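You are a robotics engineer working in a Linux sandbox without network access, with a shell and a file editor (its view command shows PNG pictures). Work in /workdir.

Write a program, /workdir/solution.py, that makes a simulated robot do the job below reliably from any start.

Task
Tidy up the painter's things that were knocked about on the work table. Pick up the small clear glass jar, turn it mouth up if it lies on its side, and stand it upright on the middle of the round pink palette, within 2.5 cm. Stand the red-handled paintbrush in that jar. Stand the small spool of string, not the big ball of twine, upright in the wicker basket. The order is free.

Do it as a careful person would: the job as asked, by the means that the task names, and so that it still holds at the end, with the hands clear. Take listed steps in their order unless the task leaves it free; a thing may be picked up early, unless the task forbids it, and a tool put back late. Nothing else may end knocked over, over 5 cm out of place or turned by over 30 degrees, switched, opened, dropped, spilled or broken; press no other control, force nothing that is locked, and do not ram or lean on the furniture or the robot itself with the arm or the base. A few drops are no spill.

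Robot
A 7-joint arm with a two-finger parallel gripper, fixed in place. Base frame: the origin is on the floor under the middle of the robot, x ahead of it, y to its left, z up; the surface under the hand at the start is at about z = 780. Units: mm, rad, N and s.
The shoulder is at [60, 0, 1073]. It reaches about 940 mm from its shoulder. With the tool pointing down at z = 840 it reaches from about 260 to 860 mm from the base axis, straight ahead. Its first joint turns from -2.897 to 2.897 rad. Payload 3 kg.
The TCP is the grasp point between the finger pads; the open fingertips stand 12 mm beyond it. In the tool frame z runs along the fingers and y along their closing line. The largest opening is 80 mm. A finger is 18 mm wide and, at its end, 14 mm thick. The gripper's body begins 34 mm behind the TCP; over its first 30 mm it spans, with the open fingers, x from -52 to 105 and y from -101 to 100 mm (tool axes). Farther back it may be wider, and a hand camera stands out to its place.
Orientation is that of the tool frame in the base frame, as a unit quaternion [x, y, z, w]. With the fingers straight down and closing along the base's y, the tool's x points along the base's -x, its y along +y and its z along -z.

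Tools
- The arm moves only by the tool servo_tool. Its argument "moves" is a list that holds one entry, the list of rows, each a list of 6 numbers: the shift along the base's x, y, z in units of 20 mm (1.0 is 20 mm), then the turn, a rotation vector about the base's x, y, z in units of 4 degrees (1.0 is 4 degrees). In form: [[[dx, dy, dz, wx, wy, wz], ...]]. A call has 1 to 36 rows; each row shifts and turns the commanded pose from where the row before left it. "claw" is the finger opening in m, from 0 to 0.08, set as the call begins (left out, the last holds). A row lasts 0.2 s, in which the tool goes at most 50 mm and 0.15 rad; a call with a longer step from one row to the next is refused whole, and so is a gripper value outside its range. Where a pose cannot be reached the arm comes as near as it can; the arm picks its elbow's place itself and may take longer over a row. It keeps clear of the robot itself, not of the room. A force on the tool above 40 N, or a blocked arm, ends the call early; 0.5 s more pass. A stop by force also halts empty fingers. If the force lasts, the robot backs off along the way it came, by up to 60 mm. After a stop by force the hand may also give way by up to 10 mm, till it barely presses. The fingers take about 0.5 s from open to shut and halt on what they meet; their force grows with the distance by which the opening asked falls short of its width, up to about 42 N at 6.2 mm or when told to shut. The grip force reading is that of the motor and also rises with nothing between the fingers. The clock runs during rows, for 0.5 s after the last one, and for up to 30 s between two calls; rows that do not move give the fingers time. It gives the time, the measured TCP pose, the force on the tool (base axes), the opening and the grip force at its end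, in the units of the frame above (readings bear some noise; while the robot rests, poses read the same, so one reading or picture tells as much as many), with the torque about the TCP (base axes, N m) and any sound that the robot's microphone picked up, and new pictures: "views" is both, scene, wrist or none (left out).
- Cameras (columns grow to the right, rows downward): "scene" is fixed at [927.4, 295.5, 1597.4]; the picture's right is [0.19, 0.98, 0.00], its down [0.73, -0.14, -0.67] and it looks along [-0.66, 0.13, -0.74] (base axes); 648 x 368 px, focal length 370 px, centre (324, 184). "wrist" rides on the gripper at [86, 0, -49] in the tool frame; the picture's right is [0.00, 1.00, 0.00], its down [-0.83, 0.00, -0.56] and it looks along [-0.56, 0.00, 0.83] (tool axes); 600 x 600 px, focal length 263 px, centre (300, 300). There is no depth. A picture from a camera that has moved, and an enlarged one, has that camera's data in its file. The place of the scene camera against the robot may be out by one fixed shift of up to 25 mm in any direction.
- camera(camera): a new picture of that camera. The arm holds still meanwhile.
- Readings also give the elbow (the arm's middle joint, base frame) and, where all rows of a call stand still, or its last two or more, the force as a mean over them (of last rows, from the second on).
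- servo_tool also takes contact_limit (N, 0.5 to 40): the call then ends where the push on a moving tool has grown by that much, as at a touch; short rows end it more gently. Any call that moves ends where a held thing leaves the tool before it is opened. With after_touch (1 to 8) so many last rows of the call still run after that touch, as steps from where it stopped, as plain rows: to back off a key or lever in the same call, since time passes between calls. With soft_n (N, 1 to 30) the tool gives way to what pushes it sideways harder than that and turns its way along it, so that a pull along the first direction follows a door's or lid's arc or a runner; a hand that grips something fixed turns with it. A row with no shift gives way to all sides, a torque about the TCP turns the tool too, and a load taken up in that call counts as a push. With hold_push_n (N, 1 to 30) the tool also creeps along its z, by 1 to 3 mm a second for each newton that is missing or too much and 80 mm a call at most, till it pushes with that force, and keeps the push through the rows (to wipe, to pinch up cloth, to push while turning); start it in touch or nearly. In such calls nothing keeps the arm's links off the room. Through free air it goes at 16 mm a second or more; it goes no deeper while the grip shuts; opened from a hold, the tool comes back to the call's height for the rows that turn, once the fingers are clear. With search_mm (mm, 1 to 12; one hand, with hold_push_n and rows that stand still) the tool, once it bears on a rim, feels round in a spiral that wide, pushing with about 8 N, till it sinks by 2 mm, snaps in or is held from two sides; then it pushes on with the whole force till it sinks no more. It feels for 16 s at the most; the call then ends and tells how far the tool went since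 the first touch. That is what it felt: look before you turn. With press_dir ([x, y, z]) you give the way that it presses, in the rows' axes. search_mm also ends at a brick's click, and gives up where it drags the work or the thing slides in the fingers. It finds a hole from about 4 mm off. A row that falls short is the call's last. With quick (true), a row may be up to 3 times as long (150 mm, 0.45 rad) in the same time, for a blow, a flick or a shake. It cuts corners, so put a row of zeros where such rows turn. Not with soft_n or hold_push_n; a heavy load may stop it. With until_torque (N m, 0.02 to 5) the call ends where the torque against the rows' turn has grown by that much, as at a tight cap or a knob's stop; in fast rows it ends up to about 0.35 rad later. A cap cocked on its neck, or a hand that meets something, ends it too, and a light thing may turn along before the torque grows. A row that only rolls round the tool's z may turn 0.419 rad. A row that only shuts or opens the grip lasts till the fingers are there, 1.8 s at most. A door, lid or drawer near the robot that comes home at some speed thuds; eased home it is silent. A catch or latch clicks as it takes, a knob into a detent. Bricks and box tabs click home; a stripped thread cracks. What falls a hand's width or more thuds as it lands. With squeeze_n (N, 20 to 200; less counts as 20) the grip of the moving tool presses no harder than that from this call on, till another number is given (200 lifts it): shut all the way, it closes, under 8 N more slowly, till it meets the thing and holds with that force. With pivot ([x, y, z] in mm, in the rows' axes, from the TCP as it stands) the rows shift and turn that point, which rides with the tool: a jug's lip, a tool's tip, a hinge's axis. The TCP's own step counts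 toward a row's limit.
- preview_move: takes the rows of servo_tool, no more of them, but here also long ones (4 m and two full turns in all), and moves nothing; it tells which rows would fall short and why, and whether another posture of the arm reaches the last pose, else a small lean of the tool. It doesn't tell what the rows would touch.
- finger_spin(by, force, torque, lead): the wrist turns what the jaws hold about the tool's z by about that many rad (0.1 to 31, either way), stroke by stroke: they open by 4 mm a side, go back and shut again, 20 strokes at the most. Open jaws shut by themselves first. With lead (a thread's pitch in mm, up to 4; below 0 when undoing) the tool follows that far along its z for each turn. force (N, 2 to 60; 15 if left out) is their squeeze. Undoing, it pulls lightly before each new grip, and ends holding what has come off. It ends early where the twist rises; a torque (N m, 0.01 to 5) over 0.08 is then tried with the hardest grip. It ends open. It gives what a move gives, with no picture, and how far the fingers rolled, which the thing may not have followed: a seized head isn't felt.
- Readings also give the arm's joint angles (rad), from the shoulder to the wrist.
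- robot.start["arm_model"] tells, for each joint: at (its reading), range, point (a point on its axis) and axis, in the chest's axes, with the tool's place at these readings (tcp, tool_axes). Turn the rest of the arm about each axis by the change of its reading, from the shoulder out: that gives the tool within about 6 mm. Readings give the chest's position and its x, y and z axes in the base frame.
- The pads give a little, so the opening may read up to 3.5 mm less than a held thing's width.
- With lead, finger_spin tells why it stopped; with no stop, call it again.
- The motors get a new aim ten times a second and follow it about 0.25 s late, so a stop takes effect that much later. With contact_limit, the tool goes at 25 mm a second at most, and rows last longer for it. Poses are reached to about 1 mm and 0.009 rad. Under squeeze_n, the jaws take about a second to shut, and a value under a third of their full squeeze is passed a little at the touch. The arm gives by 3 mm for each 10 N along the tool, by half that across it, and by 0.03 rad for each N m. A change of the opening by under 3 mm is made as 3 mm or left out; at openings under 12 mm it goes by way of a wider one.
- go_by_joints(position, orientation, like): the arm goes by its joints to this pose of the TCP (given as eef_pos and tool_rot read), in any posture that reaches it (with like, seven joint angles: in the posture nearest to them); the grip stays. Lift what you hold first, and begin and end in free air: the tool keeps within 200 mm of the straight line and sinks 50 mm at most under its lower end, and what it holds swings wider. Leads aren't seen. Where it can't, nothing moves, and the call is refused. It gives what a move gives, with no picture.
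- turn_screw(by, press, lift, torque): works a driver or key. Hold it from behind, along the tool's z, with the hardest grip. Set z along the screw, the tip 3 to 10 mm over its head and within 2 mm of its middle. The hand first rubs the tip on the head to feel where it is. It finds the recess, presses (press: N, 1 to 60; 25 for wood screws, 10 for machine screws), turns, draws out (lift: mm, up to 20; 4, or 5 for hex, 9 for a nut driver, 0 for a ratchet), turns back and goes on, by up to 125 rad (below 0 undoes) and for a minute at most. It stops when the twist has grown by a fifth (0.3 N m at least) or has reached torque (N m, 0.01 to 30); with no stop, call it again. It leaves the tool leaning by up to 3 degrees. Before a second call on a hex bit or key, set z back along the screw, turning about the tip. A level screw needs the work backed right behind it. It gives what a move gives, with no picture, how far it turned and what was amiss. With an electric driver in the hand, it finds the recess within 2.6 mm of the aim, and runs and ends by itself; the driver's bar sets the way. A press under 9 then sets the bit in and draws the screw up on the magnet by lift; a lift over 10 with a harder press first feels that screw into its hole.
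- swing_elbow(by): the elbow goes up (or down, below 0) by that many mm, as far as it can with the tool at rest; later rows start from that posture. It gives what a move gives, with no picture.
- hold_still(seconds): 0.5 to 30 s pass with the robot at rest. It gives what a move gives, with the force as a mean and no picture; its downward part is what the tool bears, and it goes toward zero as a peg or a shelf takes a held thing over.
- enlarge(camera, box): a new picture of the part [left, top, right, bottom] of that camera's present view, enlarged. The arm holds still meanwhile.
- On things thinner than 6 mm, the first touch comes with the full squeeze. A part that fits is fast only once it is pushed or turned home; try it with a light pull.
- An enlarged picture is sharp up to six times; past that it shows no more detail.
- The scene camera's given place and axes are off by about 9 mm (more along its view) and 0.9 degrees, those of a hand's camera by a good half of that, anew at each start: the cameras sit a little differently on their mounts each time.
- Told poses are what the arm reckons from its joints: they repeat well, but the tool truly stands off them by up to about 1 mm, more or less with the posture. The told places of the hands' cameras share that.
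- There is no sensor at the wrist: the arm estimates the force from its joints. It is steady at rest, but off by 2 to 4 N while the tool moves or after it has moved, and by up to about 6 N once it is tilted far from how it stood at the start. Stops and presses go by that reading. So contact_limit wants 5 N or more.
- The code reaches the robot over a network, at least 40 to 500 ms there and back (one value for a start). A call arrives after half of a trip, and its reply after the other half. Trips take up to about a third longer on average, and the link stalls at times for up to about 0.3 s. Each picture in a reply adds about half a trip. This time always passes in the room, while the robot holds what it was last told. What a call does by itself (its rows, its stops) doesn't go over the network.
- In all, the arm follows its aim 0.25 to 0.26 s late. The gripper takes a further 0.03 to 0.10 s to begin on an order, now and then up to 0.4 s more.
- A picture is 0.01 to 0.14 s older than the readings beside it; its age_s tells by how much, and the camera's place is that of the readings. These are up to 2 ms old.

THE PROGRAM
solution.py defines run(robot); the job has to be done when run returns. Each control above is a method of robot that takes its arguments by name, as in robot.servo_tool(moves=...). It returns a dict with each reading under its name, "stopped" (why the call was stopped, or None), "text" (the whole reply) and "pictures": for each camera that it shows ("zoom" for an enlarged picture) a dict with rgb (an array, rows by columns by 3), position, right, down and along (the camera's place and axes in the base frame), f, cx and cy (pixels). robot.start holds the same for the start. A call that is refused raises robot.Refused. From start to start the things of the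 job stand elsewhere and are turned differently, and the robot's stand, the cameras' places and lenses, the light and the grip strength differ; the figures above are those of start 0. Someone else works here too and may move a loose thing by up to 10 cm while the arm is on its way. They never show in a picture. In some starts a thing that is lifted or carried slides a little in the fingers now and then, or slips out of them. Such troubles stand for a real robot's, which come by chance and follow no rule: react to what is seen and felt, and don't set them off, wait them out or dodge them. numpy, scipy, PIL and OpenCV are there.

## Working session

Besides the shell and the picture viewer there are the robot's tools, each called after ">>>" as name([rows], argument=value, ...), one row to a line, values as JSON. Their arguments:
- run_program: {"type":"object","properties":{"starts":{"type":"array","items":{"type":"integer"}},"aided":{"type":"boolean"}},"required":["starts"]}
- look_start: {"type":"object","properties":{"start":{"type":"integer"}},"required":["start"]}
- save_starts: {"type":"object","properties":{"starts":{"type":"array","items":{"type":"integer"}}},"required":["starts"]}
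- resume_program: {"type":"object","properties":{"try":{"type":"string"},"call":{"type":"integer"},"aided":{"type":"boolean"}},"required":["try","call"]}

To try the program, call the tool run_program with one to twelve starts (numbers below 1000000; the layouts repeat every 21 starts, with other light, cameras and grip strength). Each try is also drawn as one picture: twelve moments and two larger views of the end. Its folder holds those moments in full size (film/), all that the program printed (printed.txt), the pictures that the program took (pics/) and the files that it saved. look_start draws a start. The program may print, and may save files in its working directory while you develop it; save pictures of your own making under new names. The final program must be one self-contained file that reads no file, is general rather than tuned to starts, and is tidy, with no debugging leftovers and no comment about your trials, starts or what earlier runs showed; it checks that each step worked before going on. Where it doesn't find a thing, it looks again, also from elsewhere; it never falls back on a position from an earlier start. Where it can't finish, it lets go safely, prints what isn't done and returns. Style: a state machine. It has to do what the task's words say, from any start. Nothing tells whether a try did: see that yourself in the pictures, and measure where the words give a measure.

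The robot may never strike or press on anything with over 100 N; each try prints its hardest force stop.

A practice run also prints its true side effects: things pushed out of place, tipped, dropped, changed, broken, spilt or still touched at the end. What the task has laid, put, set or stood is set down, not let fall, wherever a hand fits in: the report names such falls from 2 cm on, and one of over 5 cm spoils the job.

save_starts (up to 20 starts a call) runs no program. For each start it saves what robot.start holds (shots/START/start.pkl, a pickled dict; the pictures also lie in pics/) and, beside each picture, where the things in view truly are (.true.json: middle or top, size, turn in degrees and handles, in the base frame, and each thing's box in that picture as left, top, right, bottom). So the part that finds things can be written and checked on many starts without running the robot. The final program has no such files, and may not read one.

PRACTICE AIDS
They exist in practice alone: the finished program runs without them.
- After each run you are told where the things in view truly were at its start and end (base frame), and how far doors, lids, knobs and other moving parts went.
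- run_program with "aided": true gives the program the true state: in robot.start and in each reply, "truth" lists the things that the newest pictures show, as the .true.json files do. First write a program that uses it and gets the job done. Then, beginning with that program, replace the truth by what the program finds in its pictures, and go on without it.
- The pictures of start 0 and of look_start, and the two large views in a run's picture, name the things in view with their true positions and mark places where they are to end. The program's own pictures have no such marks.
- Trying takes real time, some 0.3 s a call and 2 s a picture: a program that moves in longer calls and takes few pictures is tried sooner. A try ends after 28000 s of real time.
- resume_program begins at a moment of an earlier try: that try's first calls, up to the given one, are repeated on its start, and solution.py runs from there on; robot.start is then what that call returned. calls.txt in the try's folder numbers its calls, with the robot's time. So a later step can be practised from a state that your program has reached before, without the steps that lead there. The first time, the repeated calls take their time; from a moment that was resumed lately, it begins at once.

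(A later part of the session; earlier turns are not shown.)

```bash
cd /workdir; cat src/c_plan.py
```

```text
# ---------------------------------------------------------------------------------- planning

class Room:
    """What stands on the table: the job's things, and whatever else no picture sees past."""

    STEP, REACH, HEIGHT = 8.0, 760.0, 260.0

    def __init__(self, views, centre, things):
        self.things = things
        grid = floor_grid(centre, self.REACH, self.STEP)
        top = table_top(views, grid)
        openings = []
        for view in views:
            covers = [view.cover_of(shape, rod, 5) for shape, rod in things.items()]
            openings.append(np.any(covers + [view.maps["flat"] > 0.5], axis=0) * view.clear)

        def hidden(points):
            return np.all([view.sample(opening, view.project(points)) < 0.5
                           for view, opening in zip(views, openings)], axis=0)

        feet = ndimage.binary_opening(top & hidden(grid + self.STEP * UP), np.ones((2, 2)))
        from_feet = ndimage.distance_transform_edt(~feet) * self.STEP
        heights = np.arange(self.STEP, self.HEIGHT, self.STEP)
        solid = np.zeros(top.shape + heights.shape, bool)
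        for k, height in enumerate(heights):
            cells = from_feet <= 0.4 * min(height, 150)
            solid[cells, k] = hidden(grid[cells] + height * UP)
        solid = ndimage.binary_propagation(solid & (heights == self.STEP), mask=solid)
        self.origin = grid[0, 0] + self.STEP * UP
        self.clutter = (ndimage.distance_transform_edt(~solid) - 0.5) * self.STEP
        self.inland = ndimage.distance_transform_edt(top)[..., None] * self.STEP

    def lookup(self, field, points):
        cells = np.moveaxis((points - self.origin) / self.STEP, -1, 0)
        return ndimage.map_coordinates(field, cells, order=1, mode="nearest")

    def gap(self, points, ignore=(), table=True):
        """The least distance from each set of points to anything in the room."""
        height = points[..., 2] - TABLE
        gaps = [self.lookup(self.clutter, points) + np.maximum(height - self.HEIGHT, 0)]
        gaps += [distance_to(shape, rod, points) for shape, rod in self.things.items()
                 if shape not in ignore]
        return np.min(gaps + [height] * table, axis=(0, -1))


class Arm:
    """A model of the arm that follows tool paths, to rank them before any is tried."""

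    LENGTH, STRAIGHT_ELBOW = 400.0, 0.5

    def __init__(self, start):
        model = start["arm_model"]
        self.at, self.axes = np.array(model["at"]), np.array(model["axis"])
        self.points = np.array(model["point"]) + start["chest position"]
        self.low, self.high = np.array(model["range"]).T
        self.low[3] = max(self.low[3], self.STRAIGHT_ELBOW)
        self.tcp = np.array(start["eef_pos"])
        self.tool = Rotation.from_quat(start["tool_rot"]).as_matrix()
        self.shoulder = self.points[1]

    def chain(self, joints):
        turn, shift = np.tile(np.eye(3), (len(joints), 1, 1)), np.zeros((len(joints), 3))
        axes, points = [], []
        for axis, point, angle in zip(self.axes, self.points, (joints - self.at).T):
            axes.append(turn @ axis)
            points.append(turn @ point + shift)
            turn = turn @ Rotation.from_rotvec(np.outer(angle, unit(axis))).as_matrix()
            shift = points[-1] - turn @ point
        return np.stack(axes, 1), np.stack(points, 1), turn @ self.tcp + shift, turn @ self.tool

    def follow(self, joints, paths):
        """Joint angles, joint places and the tool's miss (mm) at each pose of each path."""
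        joints = np.tile(joints, (len(paths), 1))
        record = []
        for poses in np.swapaxes(paths, 0, 1):
            wanted = tool_axes(poses)
            for attempt in range(4):
                axes, points, tcp, tool = self.chain(joints)
                error = np.c_[(poses[:, :3] - tcp) / self.LENGTH,
                              np.cross(tool, wanted, axis=1).sum(2) / 2]
                if attempt == 3:
                    break
                jacobian = np.concatenate(
                    [np.cross(axes, tcp[:, None] - points) / self.LENGTH, axes], 2)
                transposed = np.swapaxes(jacobian, 1, 2)
                pull = 0.15 * (ramp(joints - self.low, 0.5, 0) - ramp(self.high - joints, 0.5, 0))
                rest = error[..., None] - transposed @ pull[..., None]
                step = jacobian @ np.linalg.solve(transposed @ jacobian + 2e-4 * np.eye(6), rest)
                joints = np.clip(joints + np.clip(pull + step[..., 0], -0.3, 0.3),
                                 self.low, self.high)
            record.append((joints, points, self.LENGTH * np.linalg.norm(error, axis=1)))
        return [np.stack(column, 1) for column in zip(*record)]

    def strain(self, joints, paths, room, judged_from=0):
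        """A cost for nearness to the joints' ends and to the room; infinite if out of reach."""
        angles, places, miss = (part[:, judged_from:] for part in self.follow(joints, paths))
        slack = np.minimum(angles - self.low, self.high - angles).min(1)
        elbow, wrist = places[:, :, 3], places[:, :, 4]
        links = np.stack([wrist, places[:, :, 6], (2 * wrist + elbow) / 3, elbow], 2)
        gap = room.gap(links).min(1) - 62
        cost = np.sum(6 * ramp(slack, 0.45, 0) ** 2, 1) + 4 * ramp(gap, 40, 0) ** 2
        return np.where((miss.max(1) < 4) & (slack.min(1) > 0.03) & (gap > 0), cost, np.inf)

    def arc(self, start, goal, count):
        """Poses from start to goal, going round the shoulder. Takes arrays of poses too."""
        def polar(pose):
            rel = pose[..., :3] - self.shoulder
            return np.concatenate([np.stack([level_distance(rel, 0), bearing(rel)], -1),
                                   pose[..., 2:]], -1)[..., None, :]

        share = np.linspace(0, 1, count)[:, None]
        path = polar(start) * (1 - share) + polar(goal) * share
        path[..., :2] = self.shoulder[:2] + path[..., :1] * np.stack(
            [np.cos(path[..., 1]), np.sin(path[..., 1])], -1)
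        return path

    def headings(self, point, only=None):
        """The headings that the last joint may allow at a point; else those equal to only."""
        inward = bearing(point - self.shoulder) + np.pi
        turns = (np.arange(-self.high[6], -self.low[6], 0.26) if only is None
                 else wrap(only - inward) + 2 * np.pi * np.arange(-1, 2))
        return inward + turns[(turns > -self.high[6] - 0.6) & (turns < -self.low[6] + 0.6)]


Load = namedtuple("Load", "shape hold")
Plan = namedtuple("Plan", "cost grasp load setting home")

OPENING = {JAR: FULL_OPENING, SPOOL: 72.0, BRUSH: 40.0}
STAND_OFF = 85.0


def tightness(gap, least=3.0):
    return np.where(gap > least, 5 * ramp(gap, 25, 0) ** 2, np.inf)


class Planner:
    """Chooses how to grasp a thing, how to set it down, and the way between."""

    def __init__(self, arm, room):
        self.arm, self.room = arm, room

    def route(self, start, goal, load=None, margin=30.0):
        """The lowest way from start to goal that clears the room by the margin."""
        path = self.arm.arc(start, goal, 17)
        points = [HAND, *finger_parts(FULL_OPENING)] + ([surface_points(*load)] if load else [])
        rises = np.arange(0, 330, 15.0)
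        gaps = self.room.gap(to_world(path, np.vstack(points))[:, None] + rises[:, None, None] * UP,
                             ignore=[load.shape] if load else [])
        heights = path[:, 2] + np.max((gaps < margin) * (rises + 15), axis=1)
        for a, b in itertools.combinations(range(len(path)), 2):
            heights[a:b + 1] = np.maximum(heights[a:b + 1],
                                          np.linspace(heights[a], heights[b], b - a + 1))
        path[:, 2] = heights
        return np.vstack([start, path, goal])

    def lifted_clear(self, pose, load=None, margin=30.0):
        return self.route(pose, pose, load, margin)[1]

    def grasps(self, shape, rod):
        """Sets of poses that hold a thing alike, each with a cost for how poor that hold is."""
        if abs(rod.axis[2]) > 0.8:
            end, out = (station(rod, shape.length), UP) if rod.axis[2] > 0 else (rod.foot, UP)
            leans, depths = {SPOOL: ((0, -10, -17, -23, -30), (5, 9, 15)),
                             JAR: ((0, -15, 15, -45, 40), (24,)), BRUSH: ((), ())}[shape]
            for lean, depth in itertools.product(np.radians(leans), depths):
                poses = self.poses_on(shape, end, out, np.pi / 2 - abs(lean), depth, lean,
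                                      self.arm.headings(end))
                yield poses, (3 if shape is JAR else 1) * abs(lean) + 4 * ramp(depth, 15, 0)
            return
        slants, depths = {SPOOL: ((30, 45, 55), (28,)), JAR: ((0, 30, 37, 45, 52), (42,)),
                          BRUSH: ((0, 8, 15, 22, 30), (74, 90))}[shape]
        ends = [(station(rod, shape.length), rod.axis)] + [(rod.foot, -rod.axis)] * (shape is SPOOL)
        for (end, out), side, slant, depth in itertools.product(ends, (1, -1), np.radians(slants),
                                                                depths):
            lean = side * (slant - np.arcsin(out[2]))
            headings = self.arm.headings(end, only=bearing(side * out))
            yield (self.poses_on(shape, end, out, slant, depth, lean, headings),
                   (depth - depths[0]) / 16)

    @staticmethod
    def poses_on(shape, end, out, slant, depth, lean, headings):
        """Poses that take a thing at most this far from an end, without the palm meeting it."""
        bite = 6.0 if shape is JAR and slant < 1.2 else 0.0
        if shape is not BRUSH and slant > 0:
            depth = min(depth, (31 + bite - shape.radius * np.cos(slant)) / np.sin(slant))
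        point = end - depth * out
        lowest = TABLE + 1.5 + 12 * np.cos(lean) + 9 * abs(np.sin(lean))
        poses = np.array([(*point, heading, lean) for heading in headings])
        return backed(poses, max(bite, (lowest - point[2]) / np.cos(lean)))

    def settings(self, load, home):
        """Poses that set a held thing down, at its home or on the table, with their costs."""
        shape, hold = load
        lean, anchor = np.arctan2(-hold.axis[0], -hold.axis[2]), hold.foot
        if home:
            base = self.room.things[HOME_OF[shape]]
            inward = -level(bearing(base.foot - self.arm.shoulder))
            spots = [(station(base, HOME_OF[shape].floor) + short * inward, short / 30)
                     for short in ((0, 14, 26, 36, 46) if shape is SPOOL else (0,))]
        else:
            spots = self.free_spots(shape)
            if shape is not SPOOL:
                lean, anchor = wrap(lean - np.sign(lean) * np.pi / 2), middle(shape, hold)
                spots = [(spot + shape.flank[0][1] * UP, cost) for spot, cost in spots]
        rows = [(*spot, heading, lean, cost) for spot, cost in spots if abs(lean) < 1.65
                for heading in self.arm.headings(spot)]
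        poses, cost = np.hsplit(np.array(rows).reshape(-1, 6), [5])
        poses[:, :3] -= tool_axes(poses) @ anchor
        under = (HOME_OF[shape], PALETTE) if home else ()
        cost = cost[:, 0] + self.crowding(shape, poses) + tightness(self.room.gap(
            to_world(poses, surface_points(*load)), [shape, *under], table=False), 0)
        if not home and shape is not SPOOL:
            beyond = to_world(poses, station(hold, shape.length + np.array([40.0, 100.0])))
            outward = unit(poses[:, :2] - self.arm.shoulder[:2])
            cost += 4 * np.abs(np.sum((tool_axes(poses) @ hold.axis)[:, :2] * outward, 1))
            cost += 5 * ramp(self.room.gap(beyond + 40 * UP, [shape], table=False), 100, 0)
        return poses, cost

    def free_spots(self, shape, count=6):
        """Open places on the table near a thing, with costs."""
        now = middle(shape, self.room.things[shape])
        spots = floor_grid(now, 280, 40).reshape(-1, 3)
        space = np.minimum(self.room.gap(spots[:, None] + 15 * UP, [shape], table=False),
                           self.room.lookup(self.room.inland, spots))
        cost = (level_distance(spots, now) / 150 + 6 * ramp(space, 140, 50)
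                + np.abs(level_distance(spots, self.arm.shoulder) - 500) / 70)
        return [(spots[k], cost[k]) for k in np.argsort(cost + 100 * (space < 60))[:count]
                if space[k] >= 60]

    def crowding(self, shape, poses):
        """A cost for how near the open hand comes to the room at and just before poses."""
        near = np.stack([backed(poses, distance) for distance in (0, 25, 55)], 1)
        hand = self.room.gap(to_world(near, HAND), [shape])
        fingers = self.room.gap(to_world(near, np.vstack(finger_parts(OPENING[shape]))), [shape],
                                table=False)
        return tightness(np.minimum(hand, fingers).min(1), 1.0)

    def with_strain(self, poses, cost, pose, joints):
        """Add what it costs the arm to be at the poses; drop those that it can't take."""
        poses, cost = poses[np.isfinite(cost)], cost[np.isfinite(cost)]
        if len(poses):
            cost = cost + self.arm.strain(joints, self.arm.arc(pose, poses, 16), self.room, 15)
        return poses[np.isfinite(cost)], cost[np.isfinite(cost)]

    def plans(self, shape, home, pose, joints):
        """Ways to move a thing, best first, each with the whole path of the hand."""
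        rod, plans = self.room.things[shape], []
        for grasps, flaw in self.grasps(shape, rod):
            load = Load(shape, rod_in_tool(grasps[0], rod))
            if shape is SPOOL and load.hold.axis[2] > 0:
                load = Load(shape, Rod(station(load.hold, shape.length), -load.hold.axis))
            cost = flaw + self.crowding(shape, grasps)
            if shape is BRUSH:
                cost += tightness(distance_to(shape, rod, to_world(grasps, HAND)).min(1) + 6)
            grasps, grasp_cost = self.with_strain(grasps, cost, pose, joints)
            if not len(grasps):
                continue
            settings, set_cost = self.with_strain(*self.settings(load, home), pose, joints)
            cost = (grasp_cost[:, None] + set_cost + 0.1 * np.abs(grasps[:, None, 3] - pose[3])
                    + 0.5 * np.abs(grasps[:, None, 3] - settings[:, 3]))
            for g, s in zip(*np.unravel_index(np.argsort(cost, axis=None)[:6], cost.shape)):
                plans.append(Plan(cost[g, s], grasps[g], load, settings[s], home))
        plans = sorted(plans, key=lambda plan: plan.cost)[:24]
        paths = [np.vstack([self.route(pose, backed(plan.grasp, STAND_OFF)), plan.grasp,
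                            self.delivery(plan.grasp, plan)]) for plan in plans]
        return self.ranked(plans, paths, joints)

    def replans(self, plan, pose, joints):
        """Ways to set down what is held, best first, each with the rest of the path."""
        settings, cost = self.with_strain(*self.settings(plan.load, plan.home), pose, joints)
        cost += 1.5 * np.abs(settings[:, 3] - plan.setting[3])
        plans = [plan._replace(cost=cost[k], setting=settings[k]) for k in np.argsort(cost)[:8]]
        return self.ranked(plans, [self.delivery(pose, other) for other in plans], joints)

    def delivery(self, start, plan):
        return np.vstack([self.route(start, self.hover(plan), plan.load, 20), plan.setting,
                          backed(plan.setting, STAND_OFF)])

    def hover(self, plan):
        """The pose from which the thing goes straight down to its place."""
        rim = HOME_OF[plan.load.shape].length if plan.home else 0
        return shifted(plan.setting, (rim + 20) * UP)

    def ranked(self, plans, paths, joints):
        if not plans:
            return []
        dense = np.array([resampled(path, 90) for path in paths])
        cost = [plan.cost for plan in plans] + self.arm.strain(joints, dense, self.room)
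        return [(plans[k], paths[k]) for k in np.argsort(cost) if np.isfinite(cost[k])]


def path_marks(path):
    """The distance along a path at each of its poses; a radian counts as 300 mm."""
    steps = np.diff(path, axis=0)
    return np.append(0, np.cumsum(np.maximum(np.linalg.norm(steps[:, :3], axis=1),
                                             300 * np.linalg.norm(steps[:, 3:], axis=1)) + 1e-6))


def resampled(path, count, eased=False):
    """So many poses along a path, without its first; eased, they crowd toward its ends."""
    marks, share = path_marks(path), np.arange(1, count + 1) / count
    if eased:
        share = share - 0.3 * np.sin(2 * np.pi * share) / (2 * np.pi)
    return np.stack([np.interp(share * marks[-1], marks, column) for column in path.T], 1)
```

```bash
cd /workdir; cat src/d_job.py; cat src/z_dev.py
```

```text
# ------------------------------------------------------------------------------------ motion

class Interrupted(Exception):
    """A move did not go as it was meant to."""


class Hand:
    """Moves the tool, works the fingers and takes the pictures."""

    MAX_ROWS, REST = 36, [0.0] * 6

    def __init__(self, robot, shoulder):
        self.robot, self.reply = robot, robot.start
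        self.heading = (bearing(np.array(self.reply["eef_pos"]) - shoulder) + np.pi
                        - self.joints[6])
        self.mount = Mount()
        self.view = View(self.reply, self.mount.error, (230, 190, 95))
        self.mount.learn(self.view)

    @property
    def joints(self):
        return np.array(self.reply["joint angles"])

    @property
    def opening(self):
        return self.reply["width"]

    @property
    def pose(self):
        x, y, z = Rotation.from_quat(self.reply["tool_rot"]).as_matrix().T
        heading = self.heading + wrap(np.arctan2(y[0], -y[1]) - self.heading)
        return np.array([*self.reply["eef_pos"], heading, np.arctan2(-x[2], -z[2])])

    def rows(self, poses):
        places = np.vstack([self.reply["eef_pos"], poses[:, :3]])
        turns = Rotation.concatenate([Rotation.from_quat([self.reply["tool_rot"]]),
                                      Rotation.from_matrix(tool_axes(poses))])
        return np.c_[np.diff(places, axis=0) / 20,
                     (turns[1:] * turns[:-1].inv()).as_rotvec(degrees=True) / 4].tolist()

    def servo(self, rows, **options):
        last_joint = self.joints[6] - self.joints[0] - self.joints[2]
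        heading = self.pose[3]
        try:
            self.reply = self.robot.servo_tool(moves=[rows], **options)
        except self.robot.Refused as refusal:
            raise Interrupted(str(refusal)) from refusal
        self.heading = heading + last_joint - (self.joints[6] - self.joints[0] - self.joints[2])
        return self.reply["stopped"]

    def can_follow(self, path):
        try:
            preview = self.robot.preview_move(moves=[self.rows(resampled(path, self.MAX_ROWS))])
        except self.robot.Refused:
            return False
        return not str(preview.get("would fall short", "")).startswith("row")

    def glide(self, path, stride=32.0, **options):
        """Go along a path, by at most about this many mm in a row."""
        path = np.vstack([self.pose, path])
        poses = resampled(path, int(path_marks(path)[-1] / stride) + 2, eased=True)
        for part in np.array_split(poses, (len(poses) - 1) // self.MAX_ROWS + 1):
            if stopped := self.servo(self.rows(part), **options):
                raise Interrupted(stopped)
        if np.linalg.norm(self.pose[:3] - path[-1, :3]) > 6:
            raise Interrupted("the arm fell short")

    def feel_to(self, pose, stride, limit=7.0):
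        """Creep to a pose, but stop at a touch. Tells how many mm were left."""
        path = np.vstack([self.pose, pose])
        count = min(int(path_marks(path)[-1] / stride) + 1, self.MAX_ROWS)
        self.servo(self.rows(resampled(path, count)), contact_limit=limit)
        return np.linalg.norm(self.pose[:3] - pose[:3])

    def set_fingers(self, opening, rows=3):
        self.servo([self.REST] * rows, claw=opening / 1000)

    def look(self):
        self.reply = {**self.reply, **self.robot.camera(camera="wrist")}
        self.view = View(self.reply, self.mount.error, self.view.table)
        return self.view

    def camera_at(self, pose):
        """The camera as it would be at a pose."""
        now, tool = self.view, tool_axes(pose)
        return Camera(pose[:3] + tool @ CAMERA, tool @ now.tool.T @ now.told_axes, now.lens,
                      self.mount.error, pose[:3], tool, self.opening)


# ----------------------------------------------------------------------------------- the job

class State(Enum):
    SURVEY = auto()
    CHOOSE = auto()
    INSPECT = auto()
    PREPARE = auto()
    APPROACH = auto()
    GRASP = auto()
    CARRY = auto()
    SET_DOWN = auto()
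    RELEASE = auto()
    RECOVER = auto()
    FINISH = auto()
    END = auto()


GOOD_SCORE = {PALETTE: 0.3, BASKET: 0.5, BRUSH: 0.35, JAR: 0.3, SPOOL: 0.45}
WORDS = {SPOOL: "the spool does not stand in the basket",
         JAR: "the jar does not stand on the middle of the palette",
         BRUSH: "the brush does not stand in the jar"}


class Job:
    MAX_STEPS, MAX_TRIES = 220, 7

    def __init__(self, robot):
        self.arm = Arm(robot.start)
        self.hand = Hand(robot, self.arm.shoulder)
        self.centre = self.work_centre(robot.start)
        self.things, self.views, self.tries = {}, [], Counter()
        self.planner = self.shape = self.plan = self.load = None

    def run(self):
        state = State.SURVEY
        for step in itertools.count():
            if step == self.MAX_STEPS:
                state = State.FINISH
            if state is State.END:
                return
            try:
                state = getattr(self, state.name.lower())()
            except Interrupted as trouble:
                print(f"{state.name.lower()} was interrupted: {trouble}")
                state = State.END if state is State.FINISH else State.RECOVER

    def work_centre(self, start):
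        """Where to begin looking: toward the pink in the scene picture, or under the hand."""
        picture, point = start["pictures"]["scene"], np.array(start["eef_pos"])
        table = table_colour(picture["rgb"])
        if table is not None:
            count, _, stats, middles = cv2.connectedComponentsWithStats(
                (colour_maps(picture["rgb"], table)["pink"] > 0.9).astype(np.uint8))
            if count > 1:
                column, row = middles[1 + np.argmax(stats[1:, cv2.CC_STAT_AREA])]
                ray = (picture["f"] * picture["along"] + (column - picture["cx"]) * picture["right"]
                       + (row - picture["cy"]) * picture["down"])
                pink = picture["position"] + ray * (TABLE - picture["position"][2]) / ray[2]
                if level_distance(pink, self.arm.shoulder) < 900:
                    point = pink
        return self.arm.shoulder + 500 * level(bearing(point - self.arm.shoulder))

    def travel(self, goal, **options):
        start = self.hand.pose
        if self.load:
            self.hand.glide(self.planner.route(start, goal, self.load, 20), 24, **options)
        elif self.planner:
            self.hand.glide(self.planner.route(start, goal), **options)
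        else:
            self.hand.glide(self.arm.arc(start, goal, 9), **options)

    def look_from(self, eye, lean):
        pose = np.array([*eye, bearing(eye - self.arm.shoulder) + np.pi, lean])
        pose[:3] -= tool_axes(pose) @ CAMERA
        self.travel(self.planner.lifted_clear(pose) if self.planner else pose,
                    claw=FULL_OPENING / 1000)
        view = self.hand.look()
        self.hand.mount.learn(view)
        view.remount(self.hand.mount.error)
        self.views.append(view)
        return view

    def sweep(self, stops):
        """Look from high up, at stops given as (turn from the centre, distance, lean)."""
        ahead = bearing(self.centre - self.arm.shoulder)
        if bearing(self.hand.pose[:3] - self.arm.shoulder) > ahead:
            stops = stops[::-1]
        for turn, distance, lean in stops:
            eye = self.arm.shoulder + distance * level(ahead + turn)
            self.look_from(np.append(eye[:2], TABLE + 480), lean)

    def look_closely(self, shape):
        """Two near views of a thing, one from either side."""
        rod = self.things[shape]
        point, height = middle(shape, rod), 340 if shape is BASKET else 250
        outward = level(bearing(point - self.arm.shoulder))
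        aside = level(bearing(rod.axis)) if shape is JAR and abs(rod.axis[2]) < 0.7 else np.cross(
            UP, outward)
        views = []
        for side in sorted((-1, 1), key=lambda s: s * aside @ (point - self.hand.pose[:3])):
            rel = point + 70 * side * aside - self.arm.shoulder
            distance = np.clip(level_distance(rel, 0) - 20, 290, 620)
            eye = np.append((self.arm.shoulder + distance * level(bearing(rel)))[:2], TABLE + height)
            lean = np.arctan2((point - eye) @ outward, height) - 0.33
            views.append(self.look_from(eye, np.clip(lean, -0.35, 0.2)))
        return views

    def find_all(self):
        grid = floor_grid(self.centre, Room.REACH, 4.0)
        on_table = ndimage.binary_dilation(table_top(self.views, grid), iterations=3)
        before, self.things = self.things, {}
        for shape in (PALETTE, BASKET, SPOOL, JAR, BRUSH):
            allowed = level_distance(grid, self.arm.shoulder) < (1050 if shape is BASKET else 830)
            if shape is SPOOL and BASKET in self.things:
                allowed |= level_distance(grid, self.things[BASKET].foot) < 80
            found = search(shape, self.views, grid, on_table & allowed, self.things)
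            if shape in before:
                again = refit(shape, before[shape], self.views, self.things)
                found = again if again.score > found.score - 0.05 else found
            if found.score > GOOD_SCORE[shape]:
                self.things[shape] = found.rod

    def find_again(self, shape, views):
        """Update a thing from near views. Tells how far it has moved, or None if it is gone."""
        rod = self.things[shape]
        found = refit(shape, rod, views, self.things)
        if len(views) > 1 or found.score < 1.3 * GOOD_SCORE[shape]:
            grid = floor_grid(middle(shape, rod), 150 + shape.length / 2 + shape.radius, 4.0)
            other = search(shape, views, grid, level_distance(grid, middle(shape, rod)) < 160,
                           self.things)
            found = other if other.score > found.score + 0.01 else found
        if found.score < GOOD_SCORE[shape]:
            return None
        self.things[shape] = found.rod
        return max(np.linalg.norm(station(found.rod, s) - station(rod, s)) for s in (0, shape.length))

    def is_home(self, shape):
        if shape not in self.things or HOME_OF[shape] not in self.things:
            return False
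        rod, base = self.things[shape], self.things[HOME_OF[shape]]
        off = level_distance(rod.foot, base.foot)
        if shape is BRUSH:
            at_rim = station(rod, (JAR.length - JAR.floor) / max(rod.axis[2], 0.1))
            return is_upright(base) and max(off, level_distance(at_rim, base.foot)) < JAR.radius + 4
        return is_upright(rod) and off < (65 if shape is SPOOL else 17)

    def survey(self):
        self.views = []
        self.sweep([(-0.6, 430, -0.2), (-0.1, 520, 0.0), (0.1, 320, -0.33), (0.6, 430, -0.2)])
        self.find_all()
        if len(self.things) < len(SHAPES):
            self.sweep([(-1.1, 460, -0.15), (-0.35, 590, 0.05), (0.35, 590, 0.05),
                        (1.1, 460, -0.15)])
            self.find_all()
        self.planner = Planner(self.arm, Room(self.views, self.centre, self.things))
        return State.CHOOSE

    def choose(self):
        ready = [shape for shape in LOOSE
                 if shape in self.things and HOME_OF[shape] in self.things
                 and not self.is_home(shape) and self.tries[shape] < self.MAX_TRIES
                 and (shape is not BRUSH or self.is_home(JAR))]
        if not ready:
            self.tries[None] += 1
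            unsure = len(self.things) < len(SHAPES) and self.tries[None] < 2
            return State.SURVEY if unsure else State.FINISH
        self.shape = min(ready, key=lambda shape: self.tries[shape] // 3)
        self.tries[self.shape] += 1
        return State.INSPECT

    def inspect(self):
        for shape in (HOME_OF[self.shape], self.shape):
            if self.find_again(shape, self.look_closely(shape)) is None:
                del self.things[shape]
                return State.SURVEY
        if self.is_home(self.shape):
            return State.CHOOSE
        self.planner = Planner(self.arm, Room(self.views, self.centre, self.things))
        return State.PREPARE

    def first_possible(self, ways):
        return next((plan for plan, path in ways[:8] if self.hand.can_follow(path)), None)

    def prepare(self):
        for home in (True, False):
            self.plan = self.first_possible(
                self.planner.plans(self.shape, home, self.hand.pose, self.hand.joints))
            if self.plan:
                return State.APPROACH
        return State.SURVEY

    def approach(self):
        rod = self.things[self.shape]
        self.travel(backed(self.plan.grasp, STAND_OFF), claw=OPENING[self.shape] / 1000)
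        moved = self.find_again(self.shape, [self.hand.look()])
        if moved is None or moved > 8:
            self.withdraw(0)
            return State.SURVEY
        shift = middle(self.shape, self.things[self.shape]) - middle(self.shape, rod)
        self.plan = self.plan._replace(grasp=shifted(self.plan.grasp, shift * (1, 1, 0)))
        return State.GRASP

    def holds(self):
        return abs(self.hand.opening - 2 * self.shape.flank[0][1]) < 7

    def grasp(self):
        self.hand.glide(backed(self.plan.grasp, 45), 16)
        if self.hand.feel_to(self.plan.grasp, 4) > 4:
            raise Interrupted("the hand met something")
        self.hand.set_fingers(0, 5)
        if not self.holds():
            raise Interrupted(f"the fingers closed to {self.hand.opening} mm")
        self.load = self.plan.load
        self.hand.glide(shifted(self.hand.pose, 25 * UP), 8)
        return State.CARRY

    def lookout(self):
        """A pose near the hover from which the camera sees the thing's home."""
        hover, base = self.planner.hover(self.plan), HOME_OF[self.shape]
        behind = -unit(tool_axes(hover)[:, 2] * (1, 1, 0) + 1e-3 * (hover[:3] - self.arm.shoulder))
        best, best_worth = hover, -np.inf
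        for back, up in itertools.product((0, 50, 100, 150), (0, 40, 80)):
            pose = self.planner.lifted_clear(shifted(hover, back * behind * (1, 1, 0) + up * UP),
                                             self.load, 15)
            camera = self.hand.camera_at(pose)
            camera.hide(self.shape, rod_in_world(pose, self.load.hold))
            seen = camera.sees(camera.project(outline(base, self.things[base], camera.eye)[0]))
            worth = (min(seen.mean(), 0.6) - back / 1500 - (pose[2] - hover[2]) / 600
                     - 0.02 * self.arm.strain(self.hand.joints, self.arm.arc(
                         self.hand.pose, pose[None], 20), self.planner.room, 19)[0])
            if worth > best_worth:
                best, best_worth = pose, worth
        return best

    def check_hold(self):
        """Look at the held thing and learn how it sits in the fingers now."""
        view = self.hand.look()
        if not self.holds():
            raise Interrupted("the thing has left the fingers")
        found = max((fit(self.shape, gripped(view, self.load.hold, turn), [view])
                     for turn in (0, -0.2, 0.2, -0.4, 0.4)), key=lambda f: f.score)
        if found.score > GOOD_SCORE[self.shape]:
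            self.load = Load(self.shape, rod_in_tool(self.hand.pose, found.rod))
        view.hide(self.shape, rod_in_world(self.hand.pose, self.load.hold))
        return view

    def carry(self):
        self.travel(self.lookout() if self.plan.home else self.planner.hover(self.plan))
        view = self.check_hold()
        moved = self.find_again(HOME_OF[self.shape], [view]) if self.plan.home else 0
        if moved is None:
            raise Interrupted("the place to set it on is gone")
        plan = self.first_possible(self.planner.replans(self.plan._replace(load=self.load),
                                                        self.hand.pose, self.hand.joints))
        if plan is None:
            raise Interrupted("no way to set it down")
        self.plan = plan
        return State.CARRY if moved > 15 else State.SET_DOWN

    def set_down(self):
        setting = self.plan.setting
        self.travel(self.planner.hover(self.plan))
        self.check_hold()
        if self.hand.feel_to(shifted(setting, 12 * UP), 5) > 4:
            raise Interrupted("met something on the way down")
        self.hand.feel_to(shifted(setting, -6 * UP), 1.5, 6)
        self.hand.look()
        return State.RELEASE

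    def withdraw(self, distance=STAND_OFF):
        pose = backed(self.hand.pose, distance)
        self.hand.glide(np.array([pose, self.planner.lifted_clear(pose)]), 14)

    def release(self):
        self.things[self.shape] = rod_in_world(self.hand.pose, self.load.hold)
        self.hand.set_fingers(OPENING[self.shape], 5)
        self.load = None
        self.withdraw()
        return State.SURVEY

    def recover(self):
        if self.load and self.holds():
            self.hand.glide(self.planner.lifted_clear(self.hand.pose, self.load), 10)
            return State.CARRY
        self.load = None
        self.hand.set_fingers(OPENING.get(self.shape, FULL_OPENING))
        if self.planner:
            self.withdraw(50)
        return State.SURVEY

    def finish(self):
        left = [WORDS[shape] for shape in LOOSE if not self.is_home(shape)]
        print("Not done: " + "; ".join(left) if left else "Done.")
        return State.END


def run(robot):
    Job(robot).run()


# ======================= development harness (not part of the final program) =======================
import pickle as _pk, time as _tm, traceback as _tb, os as _os
np.set_printoptions(precision=2, suppress=True, linewidth=220)
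_NAME = {'jar': 'brush jar', 'spool': 'string spool', 'brush': 'wash brush', 'palette': 'round palette', 'basket': 'wicker basket'}
_LOG, _TRUTH, _LINES = [], {}, []
def _say(*a):
    _LINES.append(' '.join(str(x) for x in a))
    if _os.environ.get('DEVOUT'): print(_LINES[-1])
class _Rec:
    def __init__(s, robot):
        s._r, s.start, s.Refused = robot, robot.start, robot.Refused
        _LOG.append(('start', {}, robot.start)); s._note(robot.start)
    def _note(s, r):
        for t in r.get('truth') or []:
            if t['name'] in _NAME.values() or t['name'] == 'wash brush jar':
                if t['name'] == 'wicker basket' and 'centre' in t: continue
                _TRUTH[t['name']] = t
    def __getattr__(s, n):
        def call(**k):
            try: r = getattr(s._r, n)(**k)
            except s.Refused as e:
                _LOG.append((n, k, str(e))); _say('   REFUSED', n, e); raise
            _LOG.append((n, k, r)); s._note(r)
            if n == 'servo_tool' and (r['stopped'] or 'contact_limit' in k or not np.any(k['moves'][0])):
                _say(f"   #{len(_LOG)-1} t={r['clock']} z={r['eef_pos'][2]} w={r['width']} ff={r['finger_force']} F={r['contact_force']} q={np.array(r['joint angles'])}", r['stopped'] or '')
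            if 'sound' in r['text']: _say('   SOUND', [l for l in r['text'].split('\n') if 'sound' in l])
            if n == 'preview_move' and 'would fall short: row' in r['text']: _say('   preview', r['text'][:170])
            return r
        return call
def _err(shape, rod):
    t = _TRUTH.get(_NAME[shape.name])
    if not t or rod is None: return ''
    return f"err {(middle(shape, rod) - t['centre']) if 'centre' in t else (rod.foot - t['top'])[:2]} tilt{t.get('tilt')}".replace('  ', ' ')
def _wrap(cls, name, after=None, before=None):
    f = getattr(cls, name)
    def g(self, *a, **k):
        if before: before(self, *a)
        t = _tm.process_time()
        try: r = f(self, *a, **k)
        except Interrupted as e:
            _say('   !!', name, e); raise
        if after: after(self, r, _tm.process_time() - t, *a)
        return r
    setattr(cls, name, g)
for _s in State:
    if _s is not State.END:
        _wrap(Job, _s.name.lower(), before=lambda j, n=_s.name: _say(f"{n} #{len(_LOG)-1} t={j.hand.reply['clock']}", j.shape.name if j.shape else ''))
_search, _refit = search, refit
def search(shape, views, *a):
    r = _search(shape, views, *a)
    _say(f'   search {shape.name} {r.score:.2f} seen {r.seen:.1f}', *((middle(shape, r.rod).round(0), r.rod.axis, _err(shape, r.rod)) if r.rod else ())); return r
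def refit(shape, rod, views, *a):
    r = _refit(shape, rod, views, *a)
    _say(f'   refit {shape.name} {r.score:.2f} seen {r.seen:.1f}', middle(shape, r.rod).round(0), r.rod.axis, _err(shape, r.rod)); return r
def _plan(j, p, dt, *a):
    if p: _say(f'   plan cost {p.cost:.1f} of {len(a[0])} home={p.home} g={p.grasp[:3].round(0)}{np.degrees(p.grasp[3:]).round(0)} s={p.setting[:3].round(0)}{np.degrees(p.setting[3:]).round(0)} hold={p.load.hold.foot.round(1)}')
    else: _say('   no plan of', len(a[0]))
_wrap(Job, 'first_possible', _plan)
_wrap(Job, 'check_hold', lambda j, v, dt: _say('   hold', j.load.hold.foot.round(1), f'{np.degrees(np.arctan2(-j.load.hold.axis[0], -j.load.hold.axis[2])):.1f}', 'at', j.hand.pose[:3].round(0), _err(j.shape, rod_in_world(j.hand.pose, j.load.hold))))
_run = run
def run(robot):
    try: _run(_Rec(robot))
    except Exception:
        _say(_tb.format_exc()); print(_tb.format_exc()[-600:])
    finally:
        if not _os.environ.get('DEVOUT'):
            open('dev.txt', 'w').write('\n'.join(_LINES) + '\n'); _pk.dump(_LOG, open('log.pkl', 'wb'))
```

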